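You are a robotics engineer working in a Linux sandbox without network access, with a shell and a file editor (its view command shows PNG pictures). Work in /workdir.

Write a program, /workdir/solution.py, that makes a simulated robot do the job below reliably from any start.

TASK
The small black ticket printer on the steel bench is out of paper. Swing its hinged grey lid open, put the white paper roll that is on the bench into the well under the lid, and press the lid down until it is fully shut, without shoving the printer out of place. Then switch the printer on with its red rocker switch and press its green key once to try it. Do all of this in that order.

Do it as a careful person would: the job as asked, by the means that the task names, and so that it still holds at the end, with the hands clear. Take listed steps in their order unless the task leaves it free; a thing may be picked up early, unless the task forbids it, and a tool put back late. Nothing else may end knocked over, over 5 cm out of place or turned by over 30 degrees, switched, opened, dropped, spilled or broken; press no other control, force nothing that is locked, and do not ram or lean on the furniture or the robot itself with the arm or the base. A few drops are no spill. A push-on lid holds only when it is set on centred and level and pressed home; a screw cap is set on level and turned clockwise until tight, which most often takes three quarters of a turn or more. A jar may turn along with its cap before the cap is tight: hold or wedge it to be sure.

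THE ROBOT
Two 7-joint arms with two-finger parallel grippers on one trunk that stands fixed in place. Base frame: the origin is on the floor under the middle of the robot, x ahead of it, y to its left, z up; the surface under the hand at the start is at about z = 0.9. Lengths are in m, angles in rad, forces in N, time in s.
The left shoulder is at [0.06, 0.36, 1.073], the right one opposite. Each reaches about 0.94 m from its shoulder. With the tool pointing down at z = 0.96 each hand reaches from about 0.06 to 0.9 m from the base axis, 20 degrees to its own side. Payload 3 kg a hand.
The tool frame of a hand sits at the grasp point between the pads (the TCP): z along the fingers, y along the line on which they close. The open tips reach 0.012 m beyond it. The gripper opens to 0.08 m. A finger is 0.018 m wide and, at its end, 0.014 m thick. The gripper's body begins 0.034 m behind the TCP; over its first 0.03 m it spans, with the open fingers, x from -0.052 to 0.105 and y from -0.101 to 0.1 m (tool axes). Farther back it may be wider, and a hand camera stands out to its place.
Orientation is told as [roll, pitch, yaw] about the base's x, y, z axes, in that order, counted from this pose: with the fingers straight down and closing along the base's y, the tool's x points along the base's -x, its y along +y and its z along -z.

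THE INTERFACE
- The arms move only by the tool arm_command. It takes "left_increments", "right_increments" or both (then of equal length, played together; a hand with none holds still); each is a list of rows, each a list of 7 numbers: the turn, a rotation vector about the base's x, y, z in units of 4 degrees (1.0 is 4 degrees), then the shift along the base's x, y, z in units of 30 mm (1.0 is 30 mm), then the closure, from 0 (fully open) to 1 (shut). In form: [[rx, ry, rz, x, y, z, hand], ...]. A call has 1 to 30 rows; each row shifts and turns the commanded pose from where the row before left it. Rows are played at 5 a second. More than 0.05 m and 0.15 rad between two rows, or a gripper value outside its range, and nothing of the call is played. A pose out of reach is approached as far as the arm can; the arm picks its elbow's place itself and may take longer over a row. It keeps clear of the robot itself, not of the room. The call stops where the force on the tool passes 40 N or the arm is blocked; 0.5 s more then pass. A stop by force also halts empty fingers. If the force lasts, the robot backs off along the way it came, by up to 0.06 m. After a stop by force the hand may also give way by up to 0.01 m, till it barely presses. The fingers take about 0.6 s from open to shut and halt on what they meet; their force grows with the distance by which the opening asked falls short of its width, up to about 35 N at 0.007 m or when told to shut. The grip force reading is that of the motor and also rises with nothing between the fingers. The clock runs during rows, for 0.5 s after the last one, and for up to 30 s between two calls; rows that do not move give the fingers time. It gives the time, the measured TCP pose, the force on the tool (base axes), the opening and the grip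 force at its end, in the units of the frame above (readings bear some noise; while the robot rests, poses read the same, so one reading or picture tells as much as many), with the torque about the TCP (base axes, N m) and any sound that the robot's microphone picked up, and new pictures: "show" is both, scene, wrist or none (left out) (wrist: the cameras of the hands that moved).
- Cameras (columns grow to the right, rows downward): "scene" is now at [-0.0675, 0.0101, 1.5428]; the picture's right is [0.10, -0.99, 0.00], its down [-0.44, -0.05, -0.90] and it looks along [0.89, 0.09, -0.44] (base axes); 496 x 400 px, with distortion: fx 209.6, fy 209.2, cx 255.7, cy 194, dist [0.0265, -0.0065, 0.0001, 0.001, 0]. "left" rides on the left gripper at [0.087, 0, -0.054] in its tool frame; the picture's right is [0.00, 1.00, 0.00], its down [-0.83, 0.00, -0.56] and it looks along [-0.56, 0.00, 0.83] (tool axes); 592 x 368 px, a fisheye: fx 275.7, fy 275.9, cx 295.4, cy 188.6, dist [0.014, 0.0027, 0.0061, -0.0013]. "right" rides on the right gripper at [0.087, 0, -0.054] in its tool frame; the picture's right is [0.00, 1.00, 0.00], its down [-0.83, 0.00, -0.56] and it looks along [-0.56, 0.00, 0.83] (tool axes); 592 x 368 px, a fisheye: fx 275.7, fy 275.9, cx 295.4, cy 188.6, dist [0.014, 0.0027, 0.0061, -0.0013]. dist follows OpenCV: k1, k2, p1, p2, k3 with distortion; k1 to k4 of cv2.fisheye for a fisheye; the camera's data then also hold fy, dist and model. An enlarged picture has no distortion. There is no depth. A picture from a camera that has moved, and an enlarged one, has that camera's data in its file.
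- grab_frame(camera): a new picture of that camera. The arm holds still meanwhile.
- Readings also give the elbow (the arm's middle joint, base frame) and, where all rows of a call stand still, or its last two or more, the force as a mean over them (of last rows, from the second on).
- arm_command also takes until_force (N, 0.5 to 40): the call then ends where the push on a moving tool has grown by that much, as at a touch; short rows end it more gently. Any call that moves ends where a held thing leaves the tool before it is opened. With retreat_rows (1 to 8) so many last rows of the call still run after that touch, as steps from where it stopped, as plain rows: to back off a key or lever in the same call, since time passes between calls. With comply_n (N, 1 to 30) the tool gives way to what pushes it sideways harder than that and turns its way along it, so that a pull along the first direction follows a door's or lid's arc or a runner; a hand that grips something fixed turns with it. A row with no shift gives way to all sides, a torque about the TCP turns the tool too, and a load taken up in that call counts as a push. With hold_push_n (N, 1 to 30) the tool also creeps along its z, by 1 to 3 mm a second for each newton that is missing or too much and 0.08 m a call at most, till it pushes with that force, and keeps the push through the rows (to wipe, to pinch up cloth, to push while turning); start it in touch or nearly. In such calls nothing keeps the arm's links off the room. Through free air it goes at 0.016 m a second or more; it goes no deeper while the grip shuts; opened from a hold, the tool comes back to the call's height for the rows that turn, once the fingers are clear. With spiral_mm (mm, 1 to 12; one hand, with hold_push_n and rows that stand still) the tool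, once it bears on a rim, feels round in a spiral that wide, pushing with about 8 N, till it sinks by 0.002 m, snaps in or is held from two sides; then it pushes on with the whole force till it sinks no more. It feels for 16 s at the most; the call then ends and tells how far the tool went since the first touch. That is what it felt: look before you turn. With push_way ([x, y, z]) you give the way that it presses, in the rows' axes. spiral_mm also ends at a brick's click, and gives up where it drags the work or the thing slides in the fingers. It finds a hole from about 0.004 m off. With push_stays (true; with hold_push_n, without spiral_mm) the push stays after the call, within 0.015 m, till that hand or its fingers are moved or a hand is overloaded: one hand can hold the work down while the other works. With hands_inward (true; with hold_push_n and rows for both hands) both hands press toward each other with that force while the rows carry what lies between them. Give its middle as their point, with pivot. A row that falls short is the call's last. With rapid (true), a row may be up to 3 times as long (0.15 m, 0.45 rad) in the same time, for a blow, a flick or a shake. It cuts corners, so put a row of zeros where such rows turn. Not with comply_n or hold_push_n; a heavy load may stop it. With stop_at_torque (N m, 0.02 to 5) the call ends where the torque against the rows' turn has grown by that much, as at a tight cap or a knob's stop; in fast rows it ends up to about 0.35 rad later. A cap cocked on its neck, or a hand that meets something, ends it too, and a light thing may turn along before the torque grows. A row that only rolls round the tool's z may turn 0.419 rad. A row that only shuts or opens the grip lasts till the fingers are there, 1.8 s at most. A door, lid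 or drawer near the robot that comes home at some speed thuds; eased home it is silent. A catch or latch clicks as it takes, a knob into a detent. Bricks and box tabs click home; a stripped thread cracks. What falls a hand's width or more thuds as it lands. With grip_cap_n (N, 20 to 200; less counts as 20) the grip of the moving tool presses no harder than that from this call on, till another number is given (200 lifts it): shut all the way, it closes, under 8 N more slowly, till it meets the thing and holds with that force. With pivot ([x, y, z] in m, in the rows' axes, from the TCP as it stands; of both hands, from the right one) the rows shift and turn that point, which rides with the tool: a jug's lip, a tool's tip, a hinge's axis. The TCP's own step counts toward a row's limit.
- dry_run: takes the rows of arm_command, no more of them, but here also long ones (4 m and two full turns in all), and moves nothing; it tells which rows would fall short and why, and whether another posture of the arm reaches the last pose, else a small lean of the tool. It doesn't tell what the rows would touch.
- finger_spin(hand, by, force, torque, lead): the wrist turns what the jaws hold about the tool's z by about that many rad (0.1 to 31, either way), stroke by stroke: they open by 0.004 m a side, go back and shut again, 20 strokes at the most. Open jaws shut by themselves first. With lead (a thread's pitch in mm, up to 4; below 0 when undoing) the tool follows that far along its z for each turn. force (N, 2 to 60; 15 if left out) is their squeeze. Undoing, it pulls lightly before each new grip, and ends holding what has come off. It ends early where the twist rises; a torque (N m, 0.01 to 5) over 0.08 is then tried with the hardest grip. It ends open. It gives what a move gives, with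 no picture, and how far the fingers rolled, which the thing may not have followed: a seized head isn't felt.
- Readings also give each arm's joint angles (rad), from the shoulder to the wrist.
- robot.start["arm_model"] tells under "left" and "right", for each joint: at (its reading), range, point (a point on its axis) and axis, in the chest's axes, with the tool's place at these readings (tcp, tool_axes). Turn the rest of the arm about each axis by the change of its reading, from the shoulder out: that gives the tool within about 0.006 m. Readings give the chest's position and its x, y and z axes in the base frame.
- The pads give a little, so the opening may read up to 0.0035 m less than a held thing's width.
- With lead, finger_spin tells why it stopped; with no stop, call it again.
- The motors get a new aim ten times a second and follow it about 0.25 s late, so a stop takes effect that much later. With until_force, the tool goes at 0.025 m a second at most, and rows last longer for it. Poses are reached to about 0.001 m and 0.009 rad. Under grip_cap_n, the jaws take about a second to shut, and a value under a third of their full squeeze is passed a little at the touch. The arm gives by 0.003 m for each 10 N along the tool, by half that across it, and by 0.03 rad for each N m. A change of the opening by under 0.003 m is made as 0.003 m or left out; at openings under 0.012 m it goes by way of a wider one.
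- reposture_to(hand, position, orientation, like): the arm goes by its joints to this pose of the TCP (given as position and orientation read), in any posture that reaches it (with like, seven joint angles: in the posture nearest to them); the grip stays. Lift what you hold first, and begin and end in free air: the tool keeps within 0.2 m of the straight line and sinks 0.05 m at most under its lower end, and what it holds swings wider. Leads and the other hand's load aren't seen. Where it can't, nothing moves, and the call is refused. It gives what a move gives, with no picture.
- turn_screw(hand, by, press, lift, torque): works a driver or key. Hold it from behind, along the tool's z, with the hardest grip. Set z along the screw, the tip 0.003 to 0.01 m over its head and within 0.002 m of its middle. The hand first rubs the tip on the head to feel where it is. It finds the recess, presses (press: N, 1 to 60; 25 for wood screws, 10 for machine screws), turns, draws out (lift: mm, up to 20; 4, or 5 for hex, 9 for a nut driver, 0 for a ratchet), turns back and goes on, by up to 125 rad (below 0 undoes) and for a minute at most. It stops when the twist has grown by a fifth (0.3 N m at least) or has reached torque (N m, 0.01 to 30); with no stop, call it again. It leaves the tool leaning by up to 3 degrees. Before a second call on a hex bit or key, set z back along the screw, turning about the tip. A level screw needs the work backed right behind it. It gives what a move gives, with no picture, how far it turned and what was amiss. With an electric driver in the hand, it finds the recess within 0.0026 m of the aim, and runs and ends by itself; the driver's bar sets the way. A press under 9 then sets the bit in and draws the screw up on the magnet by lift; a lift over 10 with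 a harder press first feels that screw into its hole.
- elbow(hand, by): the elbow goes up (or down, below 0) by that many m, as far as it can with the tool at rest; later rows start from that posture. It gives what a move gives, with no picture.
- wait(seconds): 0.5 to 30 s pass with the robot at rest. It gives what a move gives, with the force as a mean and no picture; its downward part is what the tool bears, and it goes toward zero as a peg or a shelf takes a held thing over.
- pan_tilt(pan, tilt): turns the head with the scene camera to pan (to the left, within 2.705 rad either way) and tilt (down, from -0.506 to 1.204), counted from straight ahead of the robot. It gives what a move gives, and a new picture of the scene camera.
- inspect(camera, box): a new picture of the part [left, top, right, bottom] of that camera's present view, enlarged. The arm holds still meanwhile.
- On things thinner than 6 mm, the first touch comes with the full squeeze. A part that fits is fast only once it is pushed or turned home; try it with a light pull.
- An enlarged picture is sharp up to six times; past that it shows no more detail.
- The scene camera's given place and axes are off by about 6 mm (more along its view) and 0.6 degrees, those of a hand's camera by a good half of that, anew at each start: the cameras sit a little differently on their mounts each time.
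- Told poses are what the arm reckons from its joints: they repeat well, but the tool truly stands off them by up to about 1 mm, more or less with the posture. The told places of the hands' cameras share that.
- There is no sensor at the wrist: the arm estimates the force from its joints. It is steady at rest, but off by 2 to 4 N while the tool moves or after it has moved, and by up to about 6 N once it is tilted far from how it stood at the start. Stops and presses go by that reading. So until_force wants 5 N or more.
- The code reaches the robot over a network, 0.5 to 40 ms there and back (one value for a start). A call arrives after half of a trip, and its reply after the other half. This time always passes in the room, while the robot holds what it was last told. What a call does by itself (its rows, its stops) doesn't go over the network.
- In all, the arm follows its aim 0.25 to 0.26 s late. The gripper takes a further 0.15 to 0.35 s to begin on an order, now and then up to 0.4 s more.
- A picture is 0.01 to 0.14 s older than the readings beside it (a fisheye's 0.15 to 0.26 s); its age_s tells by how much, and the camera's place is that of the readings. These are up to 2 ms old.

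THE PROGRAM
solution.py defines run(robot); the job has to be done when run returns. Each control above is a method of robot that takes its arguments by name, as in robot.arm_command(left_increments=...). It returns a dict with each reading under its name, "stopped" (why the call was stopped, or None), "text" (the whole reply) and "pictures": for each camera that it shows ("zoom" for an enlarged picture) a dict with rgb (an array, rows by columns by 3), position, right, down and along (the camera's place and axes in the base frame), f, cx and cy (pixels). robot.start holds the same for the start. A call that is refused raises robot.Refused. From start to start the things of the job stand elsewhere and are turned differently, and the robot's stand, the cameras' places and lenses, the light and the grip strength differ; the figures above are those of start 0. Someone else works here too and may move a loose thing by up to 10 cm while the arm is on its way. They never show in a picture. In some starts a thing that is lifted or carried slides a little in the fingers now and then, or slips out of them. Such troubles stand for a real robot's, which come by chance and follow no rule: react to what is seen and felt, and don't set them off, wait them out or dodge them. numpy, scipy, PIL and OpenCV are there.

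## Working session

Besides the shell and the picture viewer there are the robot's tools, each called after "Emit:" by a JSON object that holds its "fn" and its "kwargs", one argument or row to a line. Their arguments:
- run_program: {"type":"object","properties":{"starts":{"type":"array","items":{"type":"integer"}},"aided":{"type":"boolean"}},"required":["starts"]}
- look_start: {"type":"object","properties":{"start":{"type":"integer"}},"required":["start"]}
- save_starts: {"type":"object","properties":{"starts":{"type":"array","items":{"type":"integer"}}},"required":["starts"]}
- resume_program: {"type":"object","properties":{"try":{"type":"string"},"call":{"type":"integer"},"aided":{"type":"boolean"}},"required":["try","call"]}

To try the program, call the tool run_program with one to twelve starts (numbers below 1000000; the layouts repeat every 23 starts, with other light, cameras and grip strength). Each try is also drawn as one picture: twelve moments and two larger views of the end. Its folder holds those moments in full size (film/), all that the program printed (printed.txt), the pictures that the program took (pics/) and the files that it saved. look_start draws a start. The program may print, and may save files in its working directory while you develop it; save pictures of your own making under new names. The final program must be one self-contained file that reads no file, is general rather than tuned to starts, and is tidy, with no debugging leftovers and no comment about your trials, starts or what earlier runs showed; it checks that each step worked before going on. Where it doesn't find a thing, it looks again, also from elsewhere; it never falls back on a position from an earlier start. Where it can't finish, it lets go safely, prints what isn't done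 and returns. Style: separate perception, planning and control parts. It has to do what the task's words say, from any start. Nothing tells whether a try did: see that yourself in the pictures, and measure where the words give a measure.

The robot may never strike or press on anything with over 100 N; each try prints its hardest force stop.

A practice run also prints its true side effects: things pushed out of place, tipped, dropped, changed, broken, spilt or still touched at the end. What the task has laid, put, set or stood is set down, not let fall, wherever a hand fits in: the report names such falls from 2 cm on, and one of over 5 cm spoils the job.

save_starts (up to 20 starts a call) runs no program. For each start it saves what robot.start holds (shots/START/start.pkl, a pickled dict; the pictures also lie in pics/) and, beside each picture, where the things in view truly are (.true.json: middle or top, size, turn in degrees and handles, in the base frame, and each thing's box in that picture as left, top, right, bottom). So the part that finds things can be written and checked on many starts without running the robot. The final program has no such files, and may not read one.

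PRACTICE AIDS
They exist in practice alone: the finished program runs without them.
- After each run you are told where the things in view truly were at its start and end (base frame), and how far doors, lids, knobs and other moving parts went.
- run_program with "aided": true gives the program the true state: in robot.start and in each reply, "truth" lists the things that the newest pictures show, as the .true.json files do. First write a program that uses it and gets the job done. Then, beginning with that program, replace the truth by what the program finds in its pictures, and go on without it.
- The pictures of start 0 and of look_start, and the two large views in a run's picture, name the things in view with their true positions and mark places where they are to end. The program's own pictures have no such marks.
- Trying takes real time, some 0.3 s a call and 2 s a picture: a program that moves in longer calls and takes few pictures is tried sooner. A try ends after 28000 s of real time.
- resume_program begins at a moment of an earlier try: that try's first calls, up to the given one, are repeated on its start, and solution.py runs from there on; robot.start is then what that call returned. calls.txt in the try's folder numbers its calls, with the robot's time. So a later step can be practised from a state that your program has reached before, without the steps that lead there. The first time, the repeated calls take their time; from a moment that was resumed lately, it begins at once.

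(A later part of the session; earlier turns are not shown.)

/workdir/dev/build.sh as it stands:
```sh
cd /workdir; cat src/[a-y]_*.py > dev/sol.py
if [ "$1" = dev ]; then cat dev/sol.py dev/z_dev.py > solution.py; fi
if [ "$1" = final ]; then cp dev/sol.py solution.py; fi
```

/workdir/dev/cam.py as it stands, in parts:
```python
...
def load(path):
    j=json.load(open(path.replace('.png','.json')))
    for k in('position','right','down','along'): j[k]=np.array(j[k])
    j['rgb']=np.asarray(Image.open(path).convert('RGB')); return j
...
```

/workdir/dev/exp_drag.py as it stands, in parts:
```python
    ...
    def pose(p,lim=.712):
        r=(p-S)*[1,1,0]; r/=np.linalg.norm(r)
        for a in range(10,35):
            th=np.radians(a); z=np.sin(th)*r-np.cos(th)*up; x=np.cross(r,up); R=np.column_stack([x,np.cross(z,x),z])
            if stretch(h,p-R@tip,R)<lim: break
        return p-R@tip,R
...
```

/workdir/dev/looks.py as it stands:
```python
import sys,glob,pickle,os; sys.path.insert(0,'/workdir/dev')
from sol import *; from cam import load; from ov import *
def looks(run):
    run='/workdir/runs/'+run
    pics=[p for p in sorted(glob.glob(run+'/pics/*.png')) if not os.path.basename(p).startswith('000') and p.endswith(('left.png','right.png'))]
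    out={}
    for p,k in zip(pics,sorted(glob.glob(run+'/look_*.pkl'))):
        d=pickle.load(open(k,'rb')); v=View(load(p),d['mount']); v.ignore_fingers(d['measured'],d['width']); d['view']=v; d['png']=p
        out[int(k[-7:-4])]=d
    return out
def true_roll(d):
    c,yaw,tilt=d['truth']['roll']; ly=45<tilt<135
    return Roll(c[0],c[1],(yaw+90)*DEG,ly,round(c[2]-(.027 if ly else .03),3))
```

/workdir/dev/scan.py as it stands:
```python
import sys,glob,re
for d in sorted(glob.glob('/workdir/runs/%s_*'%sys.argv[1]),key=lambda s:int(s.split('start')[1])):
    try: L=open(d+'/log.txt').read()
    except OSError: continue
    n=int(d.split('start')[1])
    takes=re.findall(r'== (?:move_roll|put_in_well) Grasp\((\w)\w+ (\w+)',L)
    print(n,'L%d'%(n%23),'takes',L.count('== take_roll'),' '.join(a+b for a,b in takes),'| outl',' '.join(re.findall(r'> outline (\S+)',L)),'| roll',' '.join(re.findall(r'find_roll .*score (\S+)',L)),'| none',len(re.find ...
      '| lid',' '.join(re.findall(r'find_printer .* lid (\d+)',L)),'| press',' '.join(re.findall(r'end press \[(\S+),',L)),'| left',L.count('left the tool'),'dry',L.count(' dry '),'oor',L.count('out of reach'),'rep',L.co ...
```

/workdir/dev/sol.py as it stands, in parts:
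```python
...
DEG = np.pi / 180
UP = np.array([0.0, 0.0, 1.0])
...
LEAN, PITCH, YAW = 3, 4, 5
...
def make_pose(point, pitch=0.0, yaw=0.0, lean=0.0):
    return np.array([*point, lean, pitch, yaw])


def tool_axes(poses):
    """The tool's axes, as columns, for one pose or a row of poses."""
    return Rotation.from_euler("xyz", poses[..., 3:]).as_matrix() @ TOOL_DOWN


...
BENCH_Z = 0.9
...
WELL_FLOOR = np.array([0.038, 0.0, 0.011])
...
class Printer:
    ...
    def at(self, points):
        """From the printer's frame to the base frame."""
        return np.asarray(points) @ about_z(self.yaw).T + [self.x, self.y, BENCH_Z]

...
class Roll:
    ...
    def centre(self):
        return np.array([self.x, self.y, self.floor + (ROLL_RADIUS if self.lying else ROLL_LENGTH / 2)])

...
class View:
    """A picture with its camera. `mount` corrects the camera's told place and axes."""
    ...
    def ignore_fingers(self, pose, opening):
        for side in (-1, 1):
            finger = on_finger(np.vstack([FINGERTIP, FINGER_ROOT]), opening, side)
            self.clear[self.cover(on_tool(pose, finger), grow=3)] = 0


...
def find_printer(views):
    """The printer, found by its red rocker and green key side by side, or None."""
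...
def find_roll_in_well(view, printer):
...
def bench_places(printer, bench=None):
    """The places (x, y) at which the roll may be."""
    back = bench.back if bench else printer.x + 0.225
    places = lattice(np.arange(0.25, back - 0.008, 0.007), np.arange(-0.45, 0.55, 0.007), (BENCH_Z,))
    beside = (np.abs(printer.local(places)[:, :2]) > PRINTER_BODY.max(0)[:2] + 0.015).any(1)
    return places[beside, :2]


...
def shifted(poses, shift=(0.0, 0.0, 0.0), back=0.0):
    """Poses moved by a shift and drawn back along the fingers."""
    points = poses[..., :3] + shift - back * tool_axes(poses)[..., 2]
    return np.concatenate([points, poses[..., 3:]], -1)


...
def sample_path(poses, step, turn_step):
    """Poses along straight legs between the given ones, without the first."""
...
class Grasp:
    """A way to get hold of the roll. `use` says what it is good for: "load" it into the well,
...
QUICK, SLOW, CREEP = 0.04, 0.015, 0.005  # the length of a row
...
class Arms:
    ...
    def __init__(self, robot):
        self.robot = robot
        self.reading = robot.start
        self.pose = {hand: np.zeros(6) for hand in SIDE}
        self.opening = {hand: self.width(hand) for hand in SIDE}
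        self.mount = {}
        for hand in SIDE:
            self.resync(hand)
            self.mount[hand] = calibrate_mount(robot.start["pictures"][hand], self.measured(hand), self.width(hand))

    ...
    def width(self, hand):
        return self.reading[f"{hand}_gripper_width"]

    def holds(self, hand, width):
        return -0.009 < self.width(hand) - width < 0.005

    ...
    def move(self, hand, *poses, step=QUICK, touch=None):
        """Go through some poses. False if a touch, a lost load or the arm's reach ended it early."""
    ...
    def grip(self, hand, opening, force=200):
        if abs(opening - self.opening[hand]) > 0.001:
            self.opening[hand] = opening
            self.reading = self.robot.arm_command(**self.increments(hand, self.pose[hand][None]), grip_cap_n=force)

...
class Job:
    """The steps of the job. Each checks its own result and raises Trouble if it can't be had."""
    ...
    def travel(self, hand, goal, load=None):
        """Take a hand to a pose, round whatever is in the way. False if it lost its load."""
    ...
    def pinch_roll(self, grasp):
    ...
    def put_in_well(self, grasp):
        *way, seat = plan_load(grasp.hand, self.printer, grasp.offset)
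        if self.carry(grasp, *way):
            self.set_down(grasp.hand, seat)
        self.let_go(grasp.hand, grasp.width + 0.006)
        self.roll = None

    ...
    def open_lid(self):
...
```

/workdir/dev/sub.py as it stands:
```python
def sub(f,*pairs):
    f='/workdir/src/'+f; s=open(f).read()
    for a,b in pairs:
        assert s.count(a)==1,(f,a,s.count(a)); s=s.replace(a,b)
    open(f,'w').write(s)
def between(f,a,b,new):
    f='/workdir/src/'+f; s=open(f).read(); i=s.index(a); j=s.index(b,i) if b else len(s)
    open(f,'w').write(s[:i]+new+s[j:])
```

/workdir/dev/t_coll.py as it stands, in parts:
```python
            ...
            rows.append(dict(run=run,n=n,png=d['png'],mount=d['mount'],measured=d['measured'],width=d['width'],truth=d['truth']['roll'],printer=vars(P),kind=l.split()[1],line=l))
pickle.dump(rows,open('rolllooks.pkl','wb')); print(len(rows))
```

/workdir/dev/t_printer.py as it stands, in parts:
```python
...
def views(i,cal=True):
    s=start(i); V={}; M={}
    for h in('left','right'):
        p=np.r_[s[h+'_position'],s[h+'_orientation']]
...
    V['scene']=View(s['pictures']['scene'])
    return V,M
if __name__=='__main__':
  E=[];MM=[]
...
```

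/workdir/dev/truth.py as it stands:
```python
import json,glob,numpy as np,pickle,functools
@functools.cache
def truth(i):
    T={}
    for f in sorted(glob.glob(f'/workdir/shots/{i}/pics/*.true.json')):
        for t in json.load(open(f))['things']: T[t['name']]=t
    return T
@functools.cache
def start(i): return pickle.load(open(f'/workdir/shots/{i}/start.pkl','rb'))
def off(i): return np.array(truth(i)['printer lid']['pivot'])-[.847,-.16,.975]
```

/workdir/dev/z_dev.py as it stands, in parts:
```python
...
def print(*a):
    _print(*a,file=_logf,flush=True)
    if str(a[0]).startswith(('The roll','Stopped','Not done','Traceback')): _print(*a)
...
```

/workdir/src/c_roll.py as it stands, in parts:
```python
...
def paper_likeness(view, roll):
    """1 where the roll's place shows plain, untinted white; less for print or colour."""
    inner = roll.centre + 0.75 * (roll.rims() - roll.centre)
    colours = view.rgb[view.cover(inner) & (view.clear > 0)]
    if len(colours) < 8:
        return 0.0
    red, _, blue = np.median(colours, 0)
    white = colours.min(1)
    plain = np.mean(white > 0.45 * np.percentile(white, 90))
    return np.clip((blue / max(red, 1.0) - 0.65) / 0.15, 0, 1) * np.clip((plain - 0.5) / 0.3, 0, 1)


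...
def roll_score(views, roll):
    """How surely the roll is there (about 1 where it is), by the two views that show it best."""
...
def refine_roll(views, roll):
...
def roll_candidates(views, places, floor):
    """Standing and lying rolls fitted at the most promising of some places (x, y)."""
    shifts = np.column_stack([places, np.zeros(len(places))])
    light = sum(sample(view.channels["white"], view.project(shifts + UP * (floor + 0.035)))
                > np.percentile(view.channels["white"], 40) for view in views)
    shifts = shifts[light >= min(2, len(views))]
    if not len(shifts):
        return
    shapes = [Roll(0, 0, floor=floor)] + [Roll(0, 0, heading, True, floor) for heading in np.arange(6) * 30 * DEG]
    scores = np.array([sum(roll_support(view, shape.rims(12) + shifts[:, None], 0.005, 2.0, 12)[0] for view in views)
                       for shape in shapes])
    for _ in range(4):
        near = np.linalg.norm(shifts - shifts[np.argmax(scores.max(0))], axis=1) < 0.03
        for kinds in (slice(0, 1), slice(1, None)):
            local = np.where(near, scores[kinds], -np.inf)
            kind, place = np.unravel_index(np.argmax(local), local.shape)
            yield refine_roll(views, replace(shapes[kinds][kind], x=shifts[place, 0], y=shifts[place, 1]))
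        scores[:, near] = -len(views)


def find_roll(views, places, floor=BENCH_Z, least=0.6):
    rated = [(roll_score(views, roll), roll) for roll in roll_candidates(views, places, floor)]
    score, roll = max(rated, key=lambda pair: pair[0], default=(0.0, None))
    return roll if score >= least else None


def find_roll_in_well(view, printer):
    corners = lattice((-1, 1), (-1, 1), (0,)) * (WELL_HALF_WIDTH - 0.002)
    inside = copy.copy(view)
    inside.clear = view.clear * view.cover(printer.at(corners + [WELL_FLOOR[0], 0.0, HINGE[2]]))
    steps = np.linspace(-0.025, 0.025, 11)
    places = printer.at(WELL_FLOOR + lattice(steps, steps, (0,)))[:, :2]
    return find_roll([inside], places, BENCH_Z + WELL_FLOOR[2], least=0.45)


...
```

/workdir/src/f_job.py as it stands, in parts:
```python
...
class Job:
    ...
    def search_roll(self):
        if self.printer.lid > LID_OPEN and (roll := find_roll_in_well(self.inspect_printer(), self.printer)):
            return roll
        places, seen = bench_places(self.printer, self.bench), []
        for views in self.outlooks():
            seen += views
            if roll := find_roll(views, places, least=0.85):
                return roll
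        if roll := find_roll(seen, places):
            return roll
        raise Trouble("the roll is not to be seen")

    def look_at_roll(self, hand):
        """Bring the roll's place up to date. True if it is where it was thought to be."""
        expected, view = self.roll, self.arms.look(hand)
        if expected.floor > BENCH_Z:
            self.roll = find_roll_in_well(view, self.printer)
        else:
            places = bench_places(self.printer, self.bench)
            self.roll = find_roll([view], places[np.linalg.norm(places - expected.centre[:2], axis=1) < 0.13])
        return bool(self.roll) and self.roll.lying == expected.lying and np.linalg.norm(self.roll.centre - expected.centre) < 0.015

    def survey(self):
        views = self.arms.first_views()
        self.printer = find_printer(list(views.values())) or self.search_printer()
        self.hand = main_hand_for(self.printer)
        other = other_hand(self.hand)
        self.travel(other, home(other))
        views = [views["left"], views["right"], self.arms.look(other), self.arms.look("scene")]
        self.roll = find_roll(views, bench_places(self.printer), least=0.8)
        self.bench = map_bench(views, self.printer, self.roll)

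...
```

```bash
cd /workdir && python - <<'E'
import sys; sys.path.insert(0,'dev')
from sub import sub, between
sub('c_roll.py',
("plain = np.mean(white > 0.45 * np.percentile(white, 90))","plain = np.mean(white > 0.35 * np.percentile(white, 90))"),
("""        for kinds in (slice(0, 1), slice(1, None)):
            local = np.where(near, scores[kinds], -np.inf)
            kind, place = np.unravel_index(np.argmax(local), local.shape)
            yield refine_roll(views, replace(shapes[kinds][kind], x=shifts[place, 0], y=shifts[place, 1]))
""","""        local = np.where(near, scores, -np.inf)
        for kind in (0, *(1 + np.argsort(-local[1:].max(1))[:2])):
            x, y, _ = shifts[np.argmax(local[kind])]
            yield replace(shapes[kind], x=x, y=y)
"""),
('''"""Standing and lying rolls fitted at the most promising of some places (x, y)."""''','''"""Standing and lying rolls at the most promising of some places (x, y)."""'''),
("""def find_roll(views, places, floor=BENCH_Z, least=0.6):
    rated = [(roll_score(views, roll), roll) for roll in roll_candidates(views, places, floor)]
    score, roll = max(rated, key=lambda pair: pair[0], default=(0.0, None))
    return roll if score >= least else None
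""",'''def find_roll(views, places, likely=None, least=0.7):
    """The roll that fits best at one of some places or about where it is likely to be, or None."""
    guesses = [likely] if likely else []
    guesses += roll_candidates(views, places, likely.floor if likely else BENCH_Z)
    rolls = [refine_roll(views, guess) for guess in guesses]
    scores = [roll_score(views, roll) for roll in rolls]
    return rolls[np.argmax(scores)] if rolls and max(scores) >= least else None
'''),
("""    return find_roll([inside], places, BENCH_Z + WELL_FLOOR[2], least=0.45)""",
"""    x, y, floor = printer.at(WELL_FLOOR)
    return find_roll([inside], places, Roll(x, y, printer.yaw + 90 * DEG, True, floor), least=0.45)"""))
sub('f_job.py',("places[np.linalg.norm(places - expected.centre[:2], axis=1) < 0.13])","places[np.linalg.norm(places - expected.centre[:2], axis=1) < 0.13], expected)"))
E
bash dev/build.sh dev; cd dev; ls *.py; cat t_roll.py 2>/dev/null | head -40
```

```text
base.py
cam.py
exp_drag.py
exp_old.py
fing.py
fk.py
looks.py
ov.py
scan.py
sheet.py
sol.py
sub.py
t_19.py
t_arm.py
t_break.py
t_coll.py
t_fk.py
t_front.py
t_map.py
t_mask.py
t_parts.py
t_plan.py
t_printer.py
t_roll.py
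t_wall.py
t_wall2.py
t_weak.py
tile.py
truth.py
z_dev.py
import sys,time; sys.path.insert(0,'/workdir/dev')
from t_printer import *
np.set_printoptions(precision=2)
for i in (map(int,sys.argv[1:]) if sys.argv[1:] else range(43)):
    V,M=views(i); V=list(V.values()); t=time.time()
    tr=np.array(truth(i)['ticket paper roll']['centre'])
    C=roll_candidates(V,lattice(np.arange(.25,.965+off(i)[0],.008),np.arange(-.45,.55,.008)))
    S=sorted([(roll_score(V,r),k) for k,r in enumerate(C)],reverse=True)
    r=C[S[0][1]]
    bad=[(s,C[k]) for s,k in S if np.linalg.norm(C[k].centre-tr)>.03]; oth=[s for s,k in S if np.linalg.norm(C[k].centre-tr)<.03 and C[k].lying]
    def tint(r):
        o=[]
        for v in V:
            m=v.cover(r.centre+.75*(r.rims()-r.centre))&(v.clear>0)
            if m.sum()>5: c=np.median(v.rgb[m],0); o.append(c[2]/c[0])
        return np.array(o)
    print(i,round(S[0][0],2),r.lying,((r.centre-tr)*1e3)[:2].round(1),np.array([roll_support(v,r.rims(),.003)[0] for v in V]),tint(r),'lying',np.round(oth[:1],2),'false',round(bad[0][0],2),(bad[0][1].centre-off(i))[:2],bad[0][1].lying,tint(bad[0][1]),round(time.time()-t,1))
```

```bash
cd /workdir/dev && cat t_printer.py | head -20; cat > t_margin.py <<'E'
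from looks import *
import sol,time,re
from multiprocessing import Pool
cv2.setNumThreads(1)
def rated(views,places,likely=None):
    g=([likely] if likely else [])+list(roll_candidates(views,places,likely.floor if likely else BENCH_Z))
    rs=[refine_roll(views,x) for x in g]; return [(roll_score(views,r),r) for r in rs]
def judge(R,t):
    ok=lambda r:r.lying==t.lying and np.linalg.norm(r.centre-t.centre)<.012
    good=max([s for s,r in R if ok(r)],default=0); 
    near=max([s for s,r in R if not ok(r) and np.linalg.norm(r.centre-t.centre)<.06],default=0)
    far=max([s for s,r in R if np.linalg.norm(r.centre-t.centre)>=.06],default=0)
    return good,near,far
def close(d):
    v=View(load(d['png']),d['mount']); v.ignore_fingers(d['measured'],d['width'])
    t=true_roll(dict(truth=dict(roll=d['truth']))); t=replace(t,floor=BENCH_Z if t.floor<.905 else .911); P=Printer(**d['printer'])
    t0=time.time()
    if t.floor>BENCH_Z:
        res=[]; f=sol.find_roll
        sol.find_roll=lambda V,pl,likely,least:res.extend(rated(V,pl,likely)); find_roll_in_well(v,P); sol.find_roll=f
    else:
        pl=bench_places(P); res=rated([v],pl[np.linalg.norm(pl-t.centre[:2],axis=1)<.13])
    return (d['run'],d['n'],'well' if t.floor>BENCH_Z else 'ly' if t.lying else 'st',*judge(res,t),time.time()-t0)
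if __name__=='__main__':
    rows=[d for d in pickle.load(open('rolllooks.pkl','rb')) if d['kind']=='find_roll']
    out=Pool(2).map(close,rows)
    for o in sorted(out,key=lambda o:o[3]-max(o[4:6]))[:10]: print('%s %d %s good %.2f near %.2f far %.2f t %.1f'%o)
    for k in('st','ly','well'): print(k,np.percentile([o[3:] for o in out if o[2]==k],[0,50,100],axis=0).round(2).tolist())
E
OMP_NUM_THREADS=1 python t_margin.py
```

```text
import sys,time; sys.path.insert(0,'/workdir/dev')
from truth import *; from sol import *
np.set_printoptions(suppress=True,linewidth=200,precision=1)
def views(i,cal=True):
    s=start(i); V={}; M={}
    for h in('left','right'):
        p=np.r_[s[h+'_position'],s[h+'_orientation']]
        M[h]=calibrate_mount(s['pictures'][h],p,s[h+'_gripper_width']) if cal else np.zeros(6)
        V[h]=View(s['pictures'][h],M[h]); V[h].ignore_fingers(p,s[h+'_gripper_width'])
    V['scene']=View(s['pictures']['scene'])
    return V,M
if __name__=='__main__':
  E=[];MM=[]
  for i in range(43):
    t=time.time(); V,M=views(i); t1=time.time()-t; MM+=list(M.values())
    p=find_printer(list(V.values())); tr=np.array([.747,-.16])+off(i)[:2]
    if p is None: print(i,'none'); continue
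    q=refine_printer([V['right']],p); V0,_=views(i,False); q0=refine_printer([V0['right']],p)
    e=[[(a.x-tr[0])*1e3,(a.y-tr[1])*1e3,a.yaw/DEG] for a in(p,q,q0)]; E.append(np.ravel(e))
    print(i,M['left']*1e3,M['right']*1e3,E[-1],p.lid/DEG,[round(printer_support([v],p,.003),2).item() for v in V.values()],round(t1,1),round(time.time()-t,1))
018_start355 7 st good 0.91 near 0.61 far 0.55 t 0.4
017_start16 59 well good 0.96 near 0.65 far 0.00 t 0.4
018_start800019 59 well good 0.99 near 0.68 far 0.00 t 0.4
018_start70007 59 well good 0.96 near 0.64 far 0.00 t 0.4
017_start11 61 well good 1.00 near 0.67 far 0.00 t 0.4
017_start5 59 well good 0.95 near 0.62 far 0.00 t 0.4
017_start9 59 well good 0.99 near 0.67 far 0.00 t 0.4
018_start2048 61 well good 0.96 near 0.63 far 0.00 t 0.4
017_start0 59 well good 1.00 near 0.67 far 0.00 t 0.5
018_start203 73 well good 0.98 near 0.65 far 0.00 t 0.5
st [[0.91, 0.57, 0.0, 0.35], [1.2, 0.65, 0.22, 0.42], [1.24, 0.78, 0.62, 0.45]]
ly [[0.99, 0.3, 0.0, 0.34], [1.0, 0.42, 0.25, 0.4], [1.25, 0.57, 0.64, 0.47]]
well [[0.95, 0.51, 0.0, 0.36], [0.99, 0.64, 0.0, 0.45], [1.0, 0.68, 0.0, 0.52]]
```

```bash
cd /workdir/dev && cat > t_margin2.py <<'E'
from t_margin import *
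from t_printer import views,truth
def surv(i):
    V,M=views(i); V=list(V.values()); c=truth(i)['ticket paper roll']['centre']; t=Roll(c[0],c[1]); P=find_printer(V); t0=time.time()
    R=rated(V,bench_places(P)); one=[judge(rated([v],bench_places(P)),t) for v in V]
    return (i,*judge(R,t),time.time()-t0,np.round(one,2).tolist())
def empty(run):
    log=open('/workdir/runs/%s/log.txt'%run).read().split('\n'); L=looks(run)
    for i,l in enumerate(log):
        m=re.match(r'> find_printer Printer\((\S+) (\S+) yaw (\S+) lid (\S+)\)',l)
        if m and float(m[4])>80:
            P=Printer(float(m[1]),float(m[2]),float(m[3])*DEG,float(m[4])*DEG); v=L[int(re.search(r'#(\d+)',log[i-1])[1])]['view']
            res=[]; f=sol.find_roll
            sol.find_roll=lambda V,pl,likely,least:res.extend(rated(V,pl,likely)); find_roll_in_well(v,P); sol.find_roll=f
            return round(max(s for s,r in res),2)
if __name__=='__main__':
    out=Pool(2).map(surv,range(43))
    for o in sorted(out,key=lambda o:o[1]-max(o[2:4]))[:8]: print('%d good %.2f near %.2f far %.2f t %.1f %s'%o)
    print(np.percentile([o[1:4] for o in out],[0,50,100],axis=0).round(2).tolist(),'single',np.max([o[5] for o in out],0).tolist())
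    print(Pool(2).map(empty,[r for r in sorted(os.listdir('/workdir/runs')) if r>'017']))
E
OMP_NUM_THREADS=1 python t_margin2.py
```

```text
11 good 1.02 near 0.83 far 0.61 t 3.6 [[1.21, 0.96, 0.68], [0.0, 0.0, 0.58], [1.07, 0.97, 0.61]]
4 good 1.17 near 0.98 far 0.57 t 3.7 [[1.22, 0.96, 0.58], [1.09, 0.81, 0.55], [0.0, 1.19, 0.75]]
31 good 1.04 near 0.84 far 0.58 t 3.9 [[1.22, 0.96, 0.65], [0.0, 0.0, 0.64], [1.16, 0.99, 0.6]]
19 good 1.10 near 0.91 far 0.67 t 3.9 [[1.21, 0.95, 0.82], [0.0, 0.0, 0.6], [1.12, 0.97, 0.6]]
42 good 0.98 near 0.78 far 0.43 t 3.7 [[1.21, 0.91, 0.65], [0.0, 0.0, 0.61], [0.0, 0.95, 0.76]]
34 good 1.08 near 0.88 far 0.57 t 3.6 [[1.21, 0.94, 0.57], [0.95, 0.79, 0.54], [0.0, 1.04, 0.69]]
29 good 1.06 near 0.84 far 0.80 t 3.5 [[1.22, 0.95, 0.68], [0.76, 0.88, 0.73], [1.14, 0.97, 0.89]]
30 good 0.94 near 0.71 far 0.62 t 3.8 [[1.18, 0.87, 0.68], [0.0, 0.0, 0.57], [0.0, 0.99, 0.72]]
[[0.94, 0.61, 0.27], [1.17, 0.83, 0.56], [1.23, 0.98, 0.86]] single [[1.25, 0.99, 0.85], [1.19, 0.93, 0.81], [1.24, 1.25, 0.93]]
[np.float64(0.4), np.float64(0.41), np.float64(0.41), np.float64(0.23), np.float64(0.36), np.float64(0.35), np.float64(0.27), np.float64(0.4), np.float64(0.41), np.float64(0.26), np.float64(0.24), np.float64(0.3), np.float64(0.38), np.float64(0.24), np.float64(0.3), np.float64(0.32), np.float64(0.27), np.float64(0.28), np.float64(0.28), np.float64(0.37), np.float64(0.37), np.float64(0.37), np.float64(0.4), np.float64(0.29)]
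```

```bash
cd /workdir && python - <<'E'
import sys; sys.path.insert(0,'dev')
from sub import sub, between
sub('c_roll.py',("likely=None, least=0.7)","likely=None, least=0.75)"),("least=0.45)","least=0.55)"))
sub('f_job.py',("find_roll(views, places, least=0.85)","find_roll(views, places, least=0.95)"),("bench_places(self.printer), least=0.8)","bench_places(self.printer), least=0.9)"))
E
bash dev/build.sh dev; python -c "
import solution" && rm -f log.txt; python -c "
print([ (n, n%23) for n in (21,3016,4125,5167,6200,7322,8127,9003,10050,11111,12121,13333)])"
```

```text
[(21, 21), (3016, 3), (4125, 8), (5167, 15), (6200, 13), (7322, 8), (8127, 8), (9003, 10), (10050, 22), (11111, 2), (12121, 0), (13333, 16)]
```

Emit:
{"fn": "run_program", "kwargs": {
  "starts": [21,3016,4125,5167,6200,10050,11111,13333],
  "aided": false
}}

```text
start 21: the program ran to its end; ended at 140 s after 101 calls; force stops 0; side effects: none; picture: runs/019_start21/film.png
truly, at the start (base frame, m): printer lid middle [0.78, -0.11, 0.979], turned to -0.0 degrees (shut 0.0, open 100.0); ticket paper roll middle [0.728, 0.104, 0.93], turned 164.0 degrees; printer power switch middle [0.684, -0.075, 0.975], turned to 8.0 degrees (shut 8.0, open -8.0); green print key middle [0.684, -0.14, 0.974], slid to -0.0 (shut 0.0, open 0.004); measuring jug middle [0.57, 0.285, 0.972], turned -110.0 degrees
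truly, at the end (base frame, m): printer lid middle [0.781, -0.11, 0.979], turned to -0.0 degrees (shut 0.0, open 100.0); ticket paper roll middle [0.796, -0.111, 0.938], turned 0.0 degrees; printer power switch middle [0.685, -0.075, 0.975], turned to -8.0 degrees (shut 8.0, open -8.0); green print key middle [0.684, -0.14, 0.974], slid to -0.0 (shut 0.0, open 0.004); measuring jug middle [0.57, 0.285, 0.972], turned -110.0 degrees; pine disinfectant bottle middle [0.695, 0.44, 0.934], turned 74.0 degrees
truly, parts that move: printer lid turns from 0 (shut) to 100 (open) degrees: -0 at the start, -0 to 97.9 on the way, -0 at the end; printer power switch turns from 8 (shut) to -8 (open) degrees: 8 at the start, -8 to 8 on the way, -8 at the end; green print key slides from 0 (shut) to 4 (open) mm: -0 at the start, -0 to 4 on the way, -0 at the end; price checker switch turns from 8 (shut) to -8 (open) degrees: -8 at the start, -8 to -8 on the way, -8 at the end
The roll is loaded, the printer is on, and it has printed a ticket.

start 3016: the program ran to its end; ended at 141 s after 101 calls; force stops 0; side effects: none; picture: runs/019_start3016/film.png
truly, at the start (base frame, m): printer lid middle [0.78, -0.16, 0.979], turned to -0.0 degrees (shut 0.0, open 100.0); ticket paper roll middle [0.768, 0.011, 0.93], turned 27.0 degrees; printer power switch middle [0.684, -0.125, 0.975], turned to 8.0 degrees (shut 8.0, open -8.0); green print key middle [0.684, -0.19, 0.974], slid to -0.0 (shut 0.0, open 0.004); measuring jug middle [0.57, 0.235, 0.972], turned -110.0 degrees; ticket printer middle [0.747, -0.16, 0.937], turned -90.0 degrees
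truly, at the end (base frame, m): printer lid middle [0.783, -0.161, 0.979], turned to -0.0 degrees (shut 0.0, open 100.0); ticket paper roll middle [0.792, -0.162, 0.938], turned -1.0 degrees; printer power switch middle [0.687, -0.125, 0.975], turned to -8.0 degrees (shut 8.0, open -8.0); green print key middle [0.686, -0.19, 0.974], slid to -0.0 (shut 0.0, open 0.004); measuring jug middle [0.57, 0.235, 0.972], turned -110.0 degrees; pine disinfectant bottle middle [0.695, 0.39, 0.934], turned 74.0 degrees; microfibre cloth middle [0.342, 0.513, 0.903], its own corners [[0.231, 0.628, 0.903], [0.226, 0.41, 0.904], [0.446, 0.403, 0.903], [0.451, 0.621, 0.904]], 100% lying open; pine disinfectant bottle middle [0.709, 0.461, 0.934], turned -106.0 degrees
truly, parts that move: printer lid turns from 0 (shut) to 100 (open) degrees: -0 at the start, -0 to 97.3 on the way, -0 at the end; printer power switch turns from 8 (shut) to -8 (open) degrees: 8 at the start, -8 to 8 on the way, -8 at the end; green print key slides from 0 (shut) to 4 (open) mm: -0 at the start, -0 to 4 on the way, -0 at the end; price checker switch turns from 8 (shut) to -8 (open) degrees: -8 at the start, -8 to -8 on the way, -8 at the end
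The roll is loaded, the printer is on, and it has printed a ticket.

start 4125: the program ran to its end; ended at 147 s after 103 calls; force stops 0; side effects: none; picture: runs/019_start4125/film.png
truly, at the start (base frame, m): printer lid middle [0.78, -0.16, 0.979], turned to -0.0 degrees (shut 0.0, open 100.0); ticket paper roll middle [0.845, -0.048, 0.93], turned 53.0 degrees; printer power switch middle [0.684, -0.125, 0.975], turned to 8.0 degrees (shut 8.0, open -8.0); green print key middle [0.684, -0.19, 0.974], slid to -0.0 (shut 0.0, open 0.004); measuring jug middle [0.57, 0.235, 0.972], turned -110.0 degrees; ticket printer middle [0.747, -0.16, 0.937], turned -90.0 degrees
truly, at the end (base frame, m): printer lid middle [0.782, -0.159, 0.979], turned to -0.0 degrees (shut 0.0, open 100.0); ticket paper roll middle [0.783, -0.159, 0.938], turned -180.0 degrees; printer power switch middle [0.685, -0.124, 0.975], turned to -8.0 degrees (shut 8.0, open -8.0); green print key middle [0.686, -0.189, 0.974], slid to -0.0 (shut 0.0, open 0.004); measuring jug middle [0.57, 0.235, 0.972], turned -110.0 degrees; pine disinfectant bottle middle [0.695, 0.39, 0.934], turned 74.0 degrees; microfibre cloth middle [0.342, 0.513, 0.903], its own corners [[0.231, 0.628, 0.903], [0.226, 0.41, 0.904], [0.446, 0.403, 0.903], [0.451, 0.621, 0.904]], 100% lying open; pine disinfectant bottle middle [0.709, 0.461, 0.934], turned -106.0 degrees
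truly, parts that move: printer lid turns from 0 (shut) to 100 (open) degrees: -0 at the start, -0 to 97.1 on the way, -0 at the end; printer power switch turns from 8 (shut) to -8 (open) degrees: 8 at the start, -8 to 8 on the way, -8 at the end; green print key slides from 0 (shut) to 4 (open) mm: -0 at the start, -0 to 4 on the way, -0 at the end; price checker switch turns from 8 (shut) to -8 (open) degrees: -8 at the start, -8 to -8 on the way, -8 at the end
The roll is loaded, the printer is on, and it has printed a ticket.

start 5167: the program ran to its end; ended at 143 s after 103 calls; force stops 0; side effects: none; picture: runs/019_start5167/film.png
truly, at the start (base frame, m): printer lid middle [0.78, -0.11, 0.979], turned to -0.0 degrees (shut 0.0, open 100.0); ticket paper roll middle [0.915, 0.042, 0.93], turned 125.0 degrees; printer power switch middle [0.684, -0.075, 0.975], turned to 8.0 degrees (shut 8.0, open -8.0); green print key middle [0.684, -0.14, 0.974], slid to -0.0 (shut 0.0, open 0.004); measuring jug middle [0.57, 0.285, 0.972], turned -110.0 degrees
truly, at the end (base frame, m): printer lid middle [0.781, -0.111, 0.979], turned to -0.0 degrees (shut 0.0, open 100.0); ticket paper roll middle [0.791, -0.11, 0.938], turned 179.0 degrees; printer power switch middle [0.685, -0.075, 0.975], turned to -8.0 degrees (shut 8.0, open -8.0); green print key middle [0.685, -0.14, 0.974], slid to -0.0 (shut 0.0, open 0.004); measuring jug middle [0.57, 0.285, 0.972], turned -110.0 degrees; pine disinfectant bottle middle [0.695, 0.439, 0.934], turned 74.0 degrees
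truly, parts that move: printer lid turns from 0 (shut) to 100 (open) degrees: -0 at the start, -0 to 97.1 on the way, -0 at the end; printer power switch turns from 8 (shut) to -8 (open) degrees: 8 at the start, -8 to 8 on the way, -8 at the end; green print key slides from 0 (shut) to 4 (open) mm: -0 at the start, -0 to 4 on the way, -0 at the end; price checker switch turns from 8 (shut) to -8 (open) degrees: -8 at the start, -8 to -8 on the way, -8 at the end
The roll is loaded, the printer is on, and it has printed a ticket.

start 6200: the program ran to its end; ended at 139 s after 101 calls; force stops 0; side effects: none; picture: runs/019_start6200/film.png
truly, at the start (base frame, m): printer lid middle [0.78, -0.16, 0.979], turned to -0.0 degrees (shut 0.0, open 100.0); ticket paper roll middle [0.59, -0.096, 0.93], turned -167.0 degrees; printer power switch middle [0.684, -0.125, 0.975], turned to 8.0 degrees (shut 8.0, open -8.0); green print key middle [0.684, -0.19, 0.974], slid to -0.0 (shut 0.0, open 0.004); measuring jug middle [0.57, 0.235, 0.972], turned -110.0 degrees
truly, at the end (base frame, m): printer lid middle [0.781, -0.16, 0.979], turned to -0.0 degrees (shut 0.0, open 100.0); ticket paper roll middle [0.78, -0.16, 0.938], turned 180.0 degrees; printer power switch middle [0.685, -0.125, 0.975], turned to -8.0 degrees (shut 8.0, open -8.0); green print key middle [0.684, -0.19, 0.974], slid to -0.0 (shut 0.0, open 0.004); measuring jug middle [0.57, 0.235, 0.972], turned -110.0 degrees; pine disinfectant bottle middle [0.695, 0.39, 0.934], turned 74.0 degrees; microfibre cloth middle [0.342, 0.513, 0.903], its own corners [[0.231, 0.628, 0.903], [0.226, 0.41, 0.904], [0.446, 0.403, 0.903], [0.451, 0.621, 0.904]], 100% lying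 open; pine disinfectant bottle middle [0.709, 0.461, 0.934], turned -106.0 degrees
truly, parts that move: printer lid turns from 0 (shut) to 100 (open) degrees: -0 at the start, -0 to 96.8 on the way, -0 at the end; printer power switch turns from 8 (shut) to -8 (open) degrees: 8 at the start, -8 to 8 on the way, -8 at the end; green print key slides from 0 (shut) to 4 (open) mm: -0 at the start, -0 to 4 on the way, -0 at the end; price checker switch turns from 8 (shut) to -8 (open) degrees: -8 at the start, -8 to -8 on the way, -8 at the end
The roll is loaded, the printer is on, and it has printed a ticket.

start 10050: the program ran to its end; ended at 144 s after 103 calls; force stops 0; side effects: none; picture: runs/019_start10050/film.png
truly, at the start (base frame, m): printer lid middle [0.78, -0.11, 0.979], turned to -0.0 degrees (shut 0.0, open 100.0); ticket paper roll middle [0.926, 0.078, 0.93], turned -51.0 degrees; printer power switch middle [0.684, -0.075, 0.975], turned to 8.0 degrees (shut 8.0, open -8.0); green print key middle [0.684, -0.14, 0.974], slid to -0.0 (shut 0.0, open 0.004); measuring jug middle [0.57, 0.285, 0.972], turned -110.0 degrees; ticket printer middle [0.747, -0.11, 0.937], turned -90.0 degrees; ticket printer plug middle [0.969, -0.26, 1.06], turned -90.0 degrees; price checker switch middle [0.947, 0.255, 1.12], turned to -8.0 degrees (shut 8.0, open -8.0)
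truly, at the end (base frame, m): printer lid middle [0.781, -0.111, 0.979], turned to -0.0 degrees (shut 0.0, open 100.0); ticket paper roll middle [0.787, -0.113, 0.938], turned 0.0 degrees; printer power switch middle [0.686, -0.076, 0.975], turned to -8.0 degrees (shut 8.0, open -8.0); green print key middle [0.685, -0.141, 0.974], slid to -0.0 (shut 0.0, open 0.004); measuring jug middle [0.57, 0.285, 0.972], turned -110.0 degrees; pine disinfectant bottle middle [0.695, 0.439, 0.934], turned 74.0 degrees
truly, parts that move: printer lid turns from 0 (shut) to 100 (open) degrees: -0 at the start, -0 to 97.4 on the way, -0 at the end; printer power switch turns from 8 (shut) to -8 (open) degrees: 8 at the start, -8 to 8 on the way, -8 at the end; green print key slides from 0 (shut) to 4 (open) mm: -0 at the start, -0 to 4 on the way, -0 at the end; price checker switch turns from 8 (shut) to -8 (open) degrees: -8 at the start, -8 to -8 on the way, -8 at the end
The roll is loaded, the printer is on, and it has printed a ticket.

start 11111: the program ran to its end; ended at 142 s after 101 calls; force stops 0; side effects: none; picture: runs/019_start11111/film.png
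truly, at the start (base frame, m): printer lid middle [0.78, -0.11, 0.979], turned to -0.0 degrees (shut 0.0, open 100.0); ticket paper roll middle [0.654, 0.125, 0.93], turned -17.0 degrees; printer power switch middle [0.684, -0.075, 0.975], turned to 8.0 degrees (shut 8.0, open -8.0); green print key middle [0.684, -0.14, 0.974], slid to -0.0 (shut 0.0, open 0.004); measuring jug middle [0.57, 0.285, 0.972], turned -110.0 degrees; ticket printer middle [0.747, -0.11, 0.937], turned -90.0 degrees
truly, at the end (base frame, m): printer lid middle [0.781, -0.11, 0.979], turned to -0.0 degrees (shut 0.0, open 100.0); ticket paper roll middle [0.787, -0.109, 0.938], turned -180.0 degrees; printer power switch middle [0.685, -0.075, 0.975], turned to -8.0 degrees (shut 8.0, open -8.0); green print key middle [0.685, -0.14, 0.974], slid to -0.0 (shut 0.0, open 0.004); measuring jug middle [0.57, 0.285, 0.972], turned -110.0 degrees; pine disinfectant bottle middle [0.695, 0.44, 0.934], turned 74.0 degrees
truly, parts that move: printer lid turns from 0 (shut) to 100 (open) degrees: -0 at the start, -0 to 97.6 on the way, -0 at the end; printer power switch turns from 8 (shut) to -8 (open) degrees: 8 at the start, -8 to 8 on the way, -8 at the end; green print key slides from 0 (shut) to 4 (open) mm: -0 at the start, -0 to 4 on the way, -0 at the end; price checker switch turns from 8 (shut) to -8 (open) degrees: -8 at the start, -8 to -8 on the way, -8 at the end
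The roll is loaded, the printer is on, and it has printed a ticket.

start 13333: the program ran to its end; ended at 142 s after 101 calls; force stops 0; side effects: none; picture: runs/019_start13333/film.png
truly, at the start (base frame, m): printer lid middle [0.78, -0.11, 0.979], turned to -0.0 degrees (shut 0.0, open 100.0); ticket paper roll middle [0.654, 0.09, 0.93], turned 102.0 degrees; printer power switch middle [0.684, -0.075, 0.975], turned to 8.0 degrees (shut 8.0, open -8.0); green print key middle [0.684, -0.14, 0.974], slid to -0.0 (shut 0.0, open 0.004); measuring jug middle [0.57, 0.285, 0.972], turned -110.0 degrees; price checker switch middle [0.947, 0.255, 1.12], turned to -8.0 degrees (shut 8.0, open -8.0); ticket printer middle [0.747, -0.11, 0.937], turned -90.0 degrees
truly, at the end (base frame, m): printer lid middle [0.782, -0.109, 0.979], turned to -0.0 degrees (shut 0.0, open 100.0); ticket paper roll middle [0.789, -0.109, 0.938], turned 0.0 degrees; printer power switch middle [0.686, -0.074, 0.975], turned to -8.0 degrees (shut 8.0, open -8.0); green print key middle [0.686, -0.139, 0.974], slid to -0.0 (shut 0.0, open 0.004); measuring jug middle [0.57, 0.285, 0.972], turned -110.0 degrees; pine disinfectant bottle middle [0.695, 0.44, 0.934], turned 74.0 degrees
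truly, parts that move: printer lid turns from 0 (shut) to 100 (open) degrees: -0 at the start, -0 to 97.9 on the way, -0 at the end; printer power switch turns from 8 (shut) to -8 (open) degrees: 8 at the start, -8 to 8 on the way, -8 at the end; green print key slides from 0 (shut) to 4 (open) mm: -0 at the start, -0 to 4 on the way, -0 at the end; price checker switch turns from 8 (shut) to -8 (open) degrees: -8 at the start, -8 to -8 on the way, -8 at the end
The roll is loaded, the printer is on, and it has printed a ticket.
```

View /workdir/runs/019_start4125/film.png

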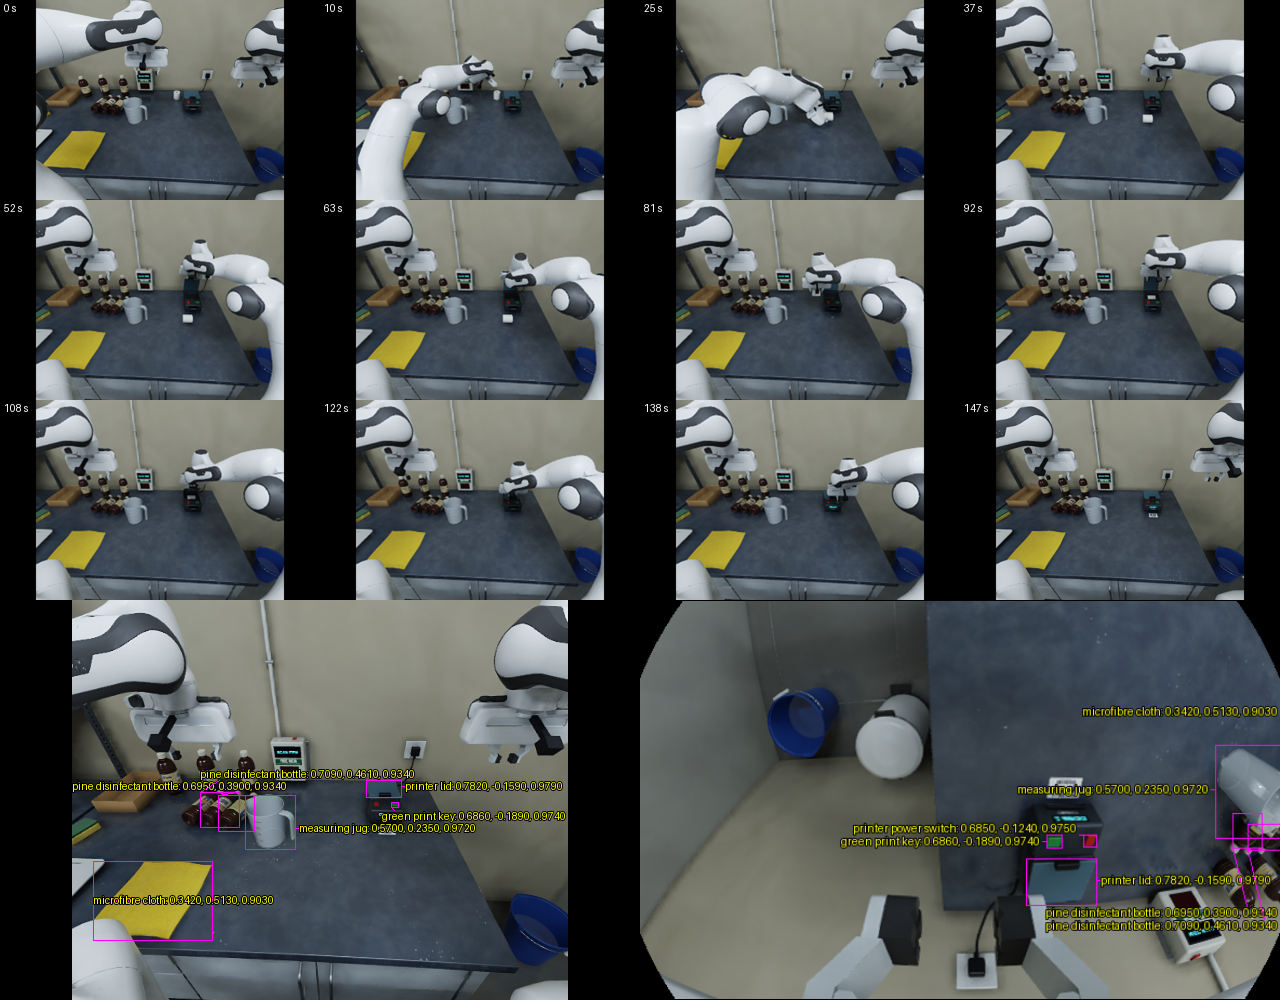

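```bash
cd /workdir && python dev/scan.py 019; grep -h -c "" runs/019_start4125/calls.txt; cat runs/019_start4125/printed.txt | head -20
```

```text
21 L21 takes 2 rlay rload | outl 0.93 1.00 | roll 1.22 1.18 0.99 1.00 0.97 | none 0 | lid 0 0 96 98 0 0 | press 0.0001 -0.0009 -0.0032 | left 0 dry 0 oor 0 rep 0 sw 26 {'click'}
3016 L3 takes 2 rlay rload | outl 0.91 1.00 | roll 1.15 1.15 0.99 1.00 0.95 | none 0 | lid 0 0 95 97 0 0 | press -0.0002 -0.0013 -0.0037 | left 0 dry 0 oor 0 rep 0 sw 31 {'click'}
4125 L8 takes 2 llay rload | outl 0.95 1.00 | roll 1.20 1.18 1.00 1.00 0.99 | none 0 | lid 0 0 94 95 0 0 | press -0.0003 -0.0009 -0.0034 | left 0 dry 0 oor 0 rep 0 sw 29 {'click'}
5167 L15 takes 2 llay rload | outl 0.94 1.00 | roll 1.16 1.22 0.99 1.00 0.95 | none 0 | lid 0 0 94 95 0 0 | press -0.0007 -0.0012 -0.0038 | left 0 dry 0 oor 0 rep 0 sw 14 {'click'}
6200 L13 takes 2 rlay rload | outl 1.00 1.00 | roll 1.20 1.20 0.99 1.00 0.98 | none 0 | lid 0 0 94 94 0 0 | press -0.0001 -0.0007 -0.0034 | left 0 dry 0 oor 0 rep 0 sw 52 {'click'}
10050 L22 takes 2 llay rload | outl 0.93 1.00 | roll 1.12 1.23 0.99 1.00 0.99 | none 0 | lid 0 0 94 96 0 0 | press -0.0005 -0.0010 -0.0036 | left 0 dry 0 oor 0 rep 0 sw 7 {'click'}
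11111 L2 takes 2 rlay rload | outl 0.99 1.00 | roll 1.19 1.07 0.99 1.00 0.98 | none 0 | lid 0 0 95 97 0 0 | press 0.0006 -0.0008 -0.0030 | left 0 dry 0 oor 0 rep 0 sw 20 {'click'}
13333 L16 takes 2 rlay rload | outl 0.96 1.00 | roll 1.19 1.18 0.99 1.00 0.96 | none 0 | lid 1 0 96 97 0 0 | press 0.0002 -0.0012 -0.0033 | left 0 dry 0 oor 0 rep 0 sw 32 {'click'}
103
The roll is loaded, the printer is on, and it has printed a ticket.
```

```bash
cd /workdir && cat > dev/z_fault.py <<'E'


# ---- faults made on purpose, to test the recovery ----
_ROLLS=[(.538,.011),(.858,.03),(.654,.125),(.768,.011),(.726,.071),(.787,.077),(.882,.065),(.954,.064),(.845,-.048),(.648,.085),(.54,-.067),(.858,.011),(.828,.21),(.59,-.096),(.581,.018),(.915,.042),(.654,.09),(.541,.073),(.703,.048),(.969,.126),(.536,.066),(.728,.104),(.926,.078)]
_F={}
def _slip_when(job,test):
    """Let the load go at the first row at which test(pose) holds."""
    arms=job.arms; move=arms.move
    def m(hand,*poses,step=QUICK,touch=None):
        if _F.get('done') or arms.opening[hand]>0.001 or arms.width(hand)<.02: return move(hand,*poses,step=step,touch=touch)
        path=sample_path([arms.pose[hand],*poses],step,min(6*step,.13)); hit=[i for i,p in enumerate(path) if test(p)]
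        if not hit: return move(hand,*poses,step=step,touch=touch)
        _F['done']=True; move(hand,*path[:hit[0]+1],step=step); print('!! FAULT slip')
        arms.grip(hand,arms.width(hand)+.012); arms.move(hand,shifted(arms.pose[hand],back=.0)); 
        if _F.get('shut',True): arms.grip(hand,0.0)
        return False
    arms.move=m
def _arm(job,kind,v):
    step=_F
    if kind=='slip_lay': _slip_when(job,lambda p:_F.get('in')=='move_roll' and p[PITCH]>v*DEG)
    if kind=='slip_side': _slip_when(job,lambda p:_F.get('in')=='put_in_well' and p[2]>v)
    if kind=='slip_over': _slip_when(job,lambda p:_F.get('in')=='put_in_well' and job.printer.local(p[:3])[0]>-.03 and abs(job.printer.local(p[:3])[1])<v)
    if kind=='slip_open': _slip_when(job,lambda p:_F.get('in')=='open_lid' and p[2]>v)
    if kind=='slip_shut': _slip_when(job,lambda p:_F.get('in')=='shut_lid' and p[2]<v)
def _inside(name):
    f=getattr(Job,name)
    def g(self,*a):
        old=_F.get('in'); _F['in']=name; kind,v=_F['fault']
        if not _F.get('done'):
            if name=='ready_roll' and kind=='moved': _F['done']=True; self.roll=replace(self.roll,x=self.roll.x+v[0],y=self.roll.y+v[1]); print('!! FAULT moved')
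            if name=='load_roll' and kind=='moved_load': _F['done']=True; self.roll=replace(self.roll,x=self.roll.x+v[0],y=self.roll.y+v[1]); print('!! FAULT moved')
            if name=='open_lid' and kind=='printer': _F['done']=True; self.printer=replace(self.printer,x=self.printer.x+v[0],y=self.printer.y+v[1]); print('!! FAULT printer')
            if name=='put_in_well' and kind=='slid' or name=='move_roll' and kind=='slid_lay': _F['done']=True; a=(replace(a[0],offset=a[0].offset-v),); print('!! FAULT slid')
            if name=='put_in_well' and kind=='crooked':
                _F['done']=True; print('!! FAULT crooked'); P=self.printer; pl=plan_load
                globals()['plan_load']=lambda h,p,o:[q+[0,0,0,0,0,v*DEG] for q in pl(h,p,o)]
                f(self,*a); globals()['plan_load']=pl; return
            if name=='ready_roll' and kind=='stand':
                _F['done']=True; print('!! FAULT stand'); self.open_lid(); g_=Grasp(self.hand,make_pose(self.roll.centre+.024*UP,-8*DEG),None,.054,.08,'shift')
                g_=replace(g_,offset=(self.roll.centre-g_.pose[:3])@tool_axes(g_.pose)); self.travel(self.hand,shifted(g_.pose,back=.06)); self.pinch_roll(g_); self.put_in_well(g_)
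                Job.open_lid=lambda s:None; return
        try: return f(self,*a)
        finally: _F['in']=old
    setattr(Job,name,g)
for _n in 'ready_roll open_lid load_roll shut_lid move_roll put_in_well'.split(): _inside(_n)
_init=Job.__init__
def _init2(self,robot):
    _init(self,robot); c=[t for t in robot.start['truth'] if t['name']=='ticket paper roll'][0]['centre']
    L=int(np.argmin(np.linalg.norm(np.array(_ROLLS)-c[:2],axis=1))); _F['fault']=_FAULTS[L]; print('!! PLAN',L,_F['fault']); _arm(self,*_F['fault'])
Job.__init__=_init2
E
cat > dev/faults.py <<'E'
_FAULTS={0:('slip_lay',0),2:('slip_lay',-30),3:('slip_side',1.0),4:('slip_over',.01),5:('slip_over',.08),9:('slip_open',1.06),14:('slip_shut',1.08),
 16:('moved',(.08,-.06)),17:('crooked',45),20:('stand',0),18:('slid',(.008,0,.006)),21:('printer',(-.06,.05)),13:('moved_load',(-.07,.07)),10:('slid_lay',(0.01,0,0.0))}
E
cat >> dev/build.sh <<'E'
if [ "$1" = fault ]; then cat dev/sol.py dev/z_dev.py dev/faults.py dev/z_fault.py > solution.py; fi
E
bash dev/build.sh fault; python -c "import solution" && rm -f log.txt
```

```text
(no output)
```

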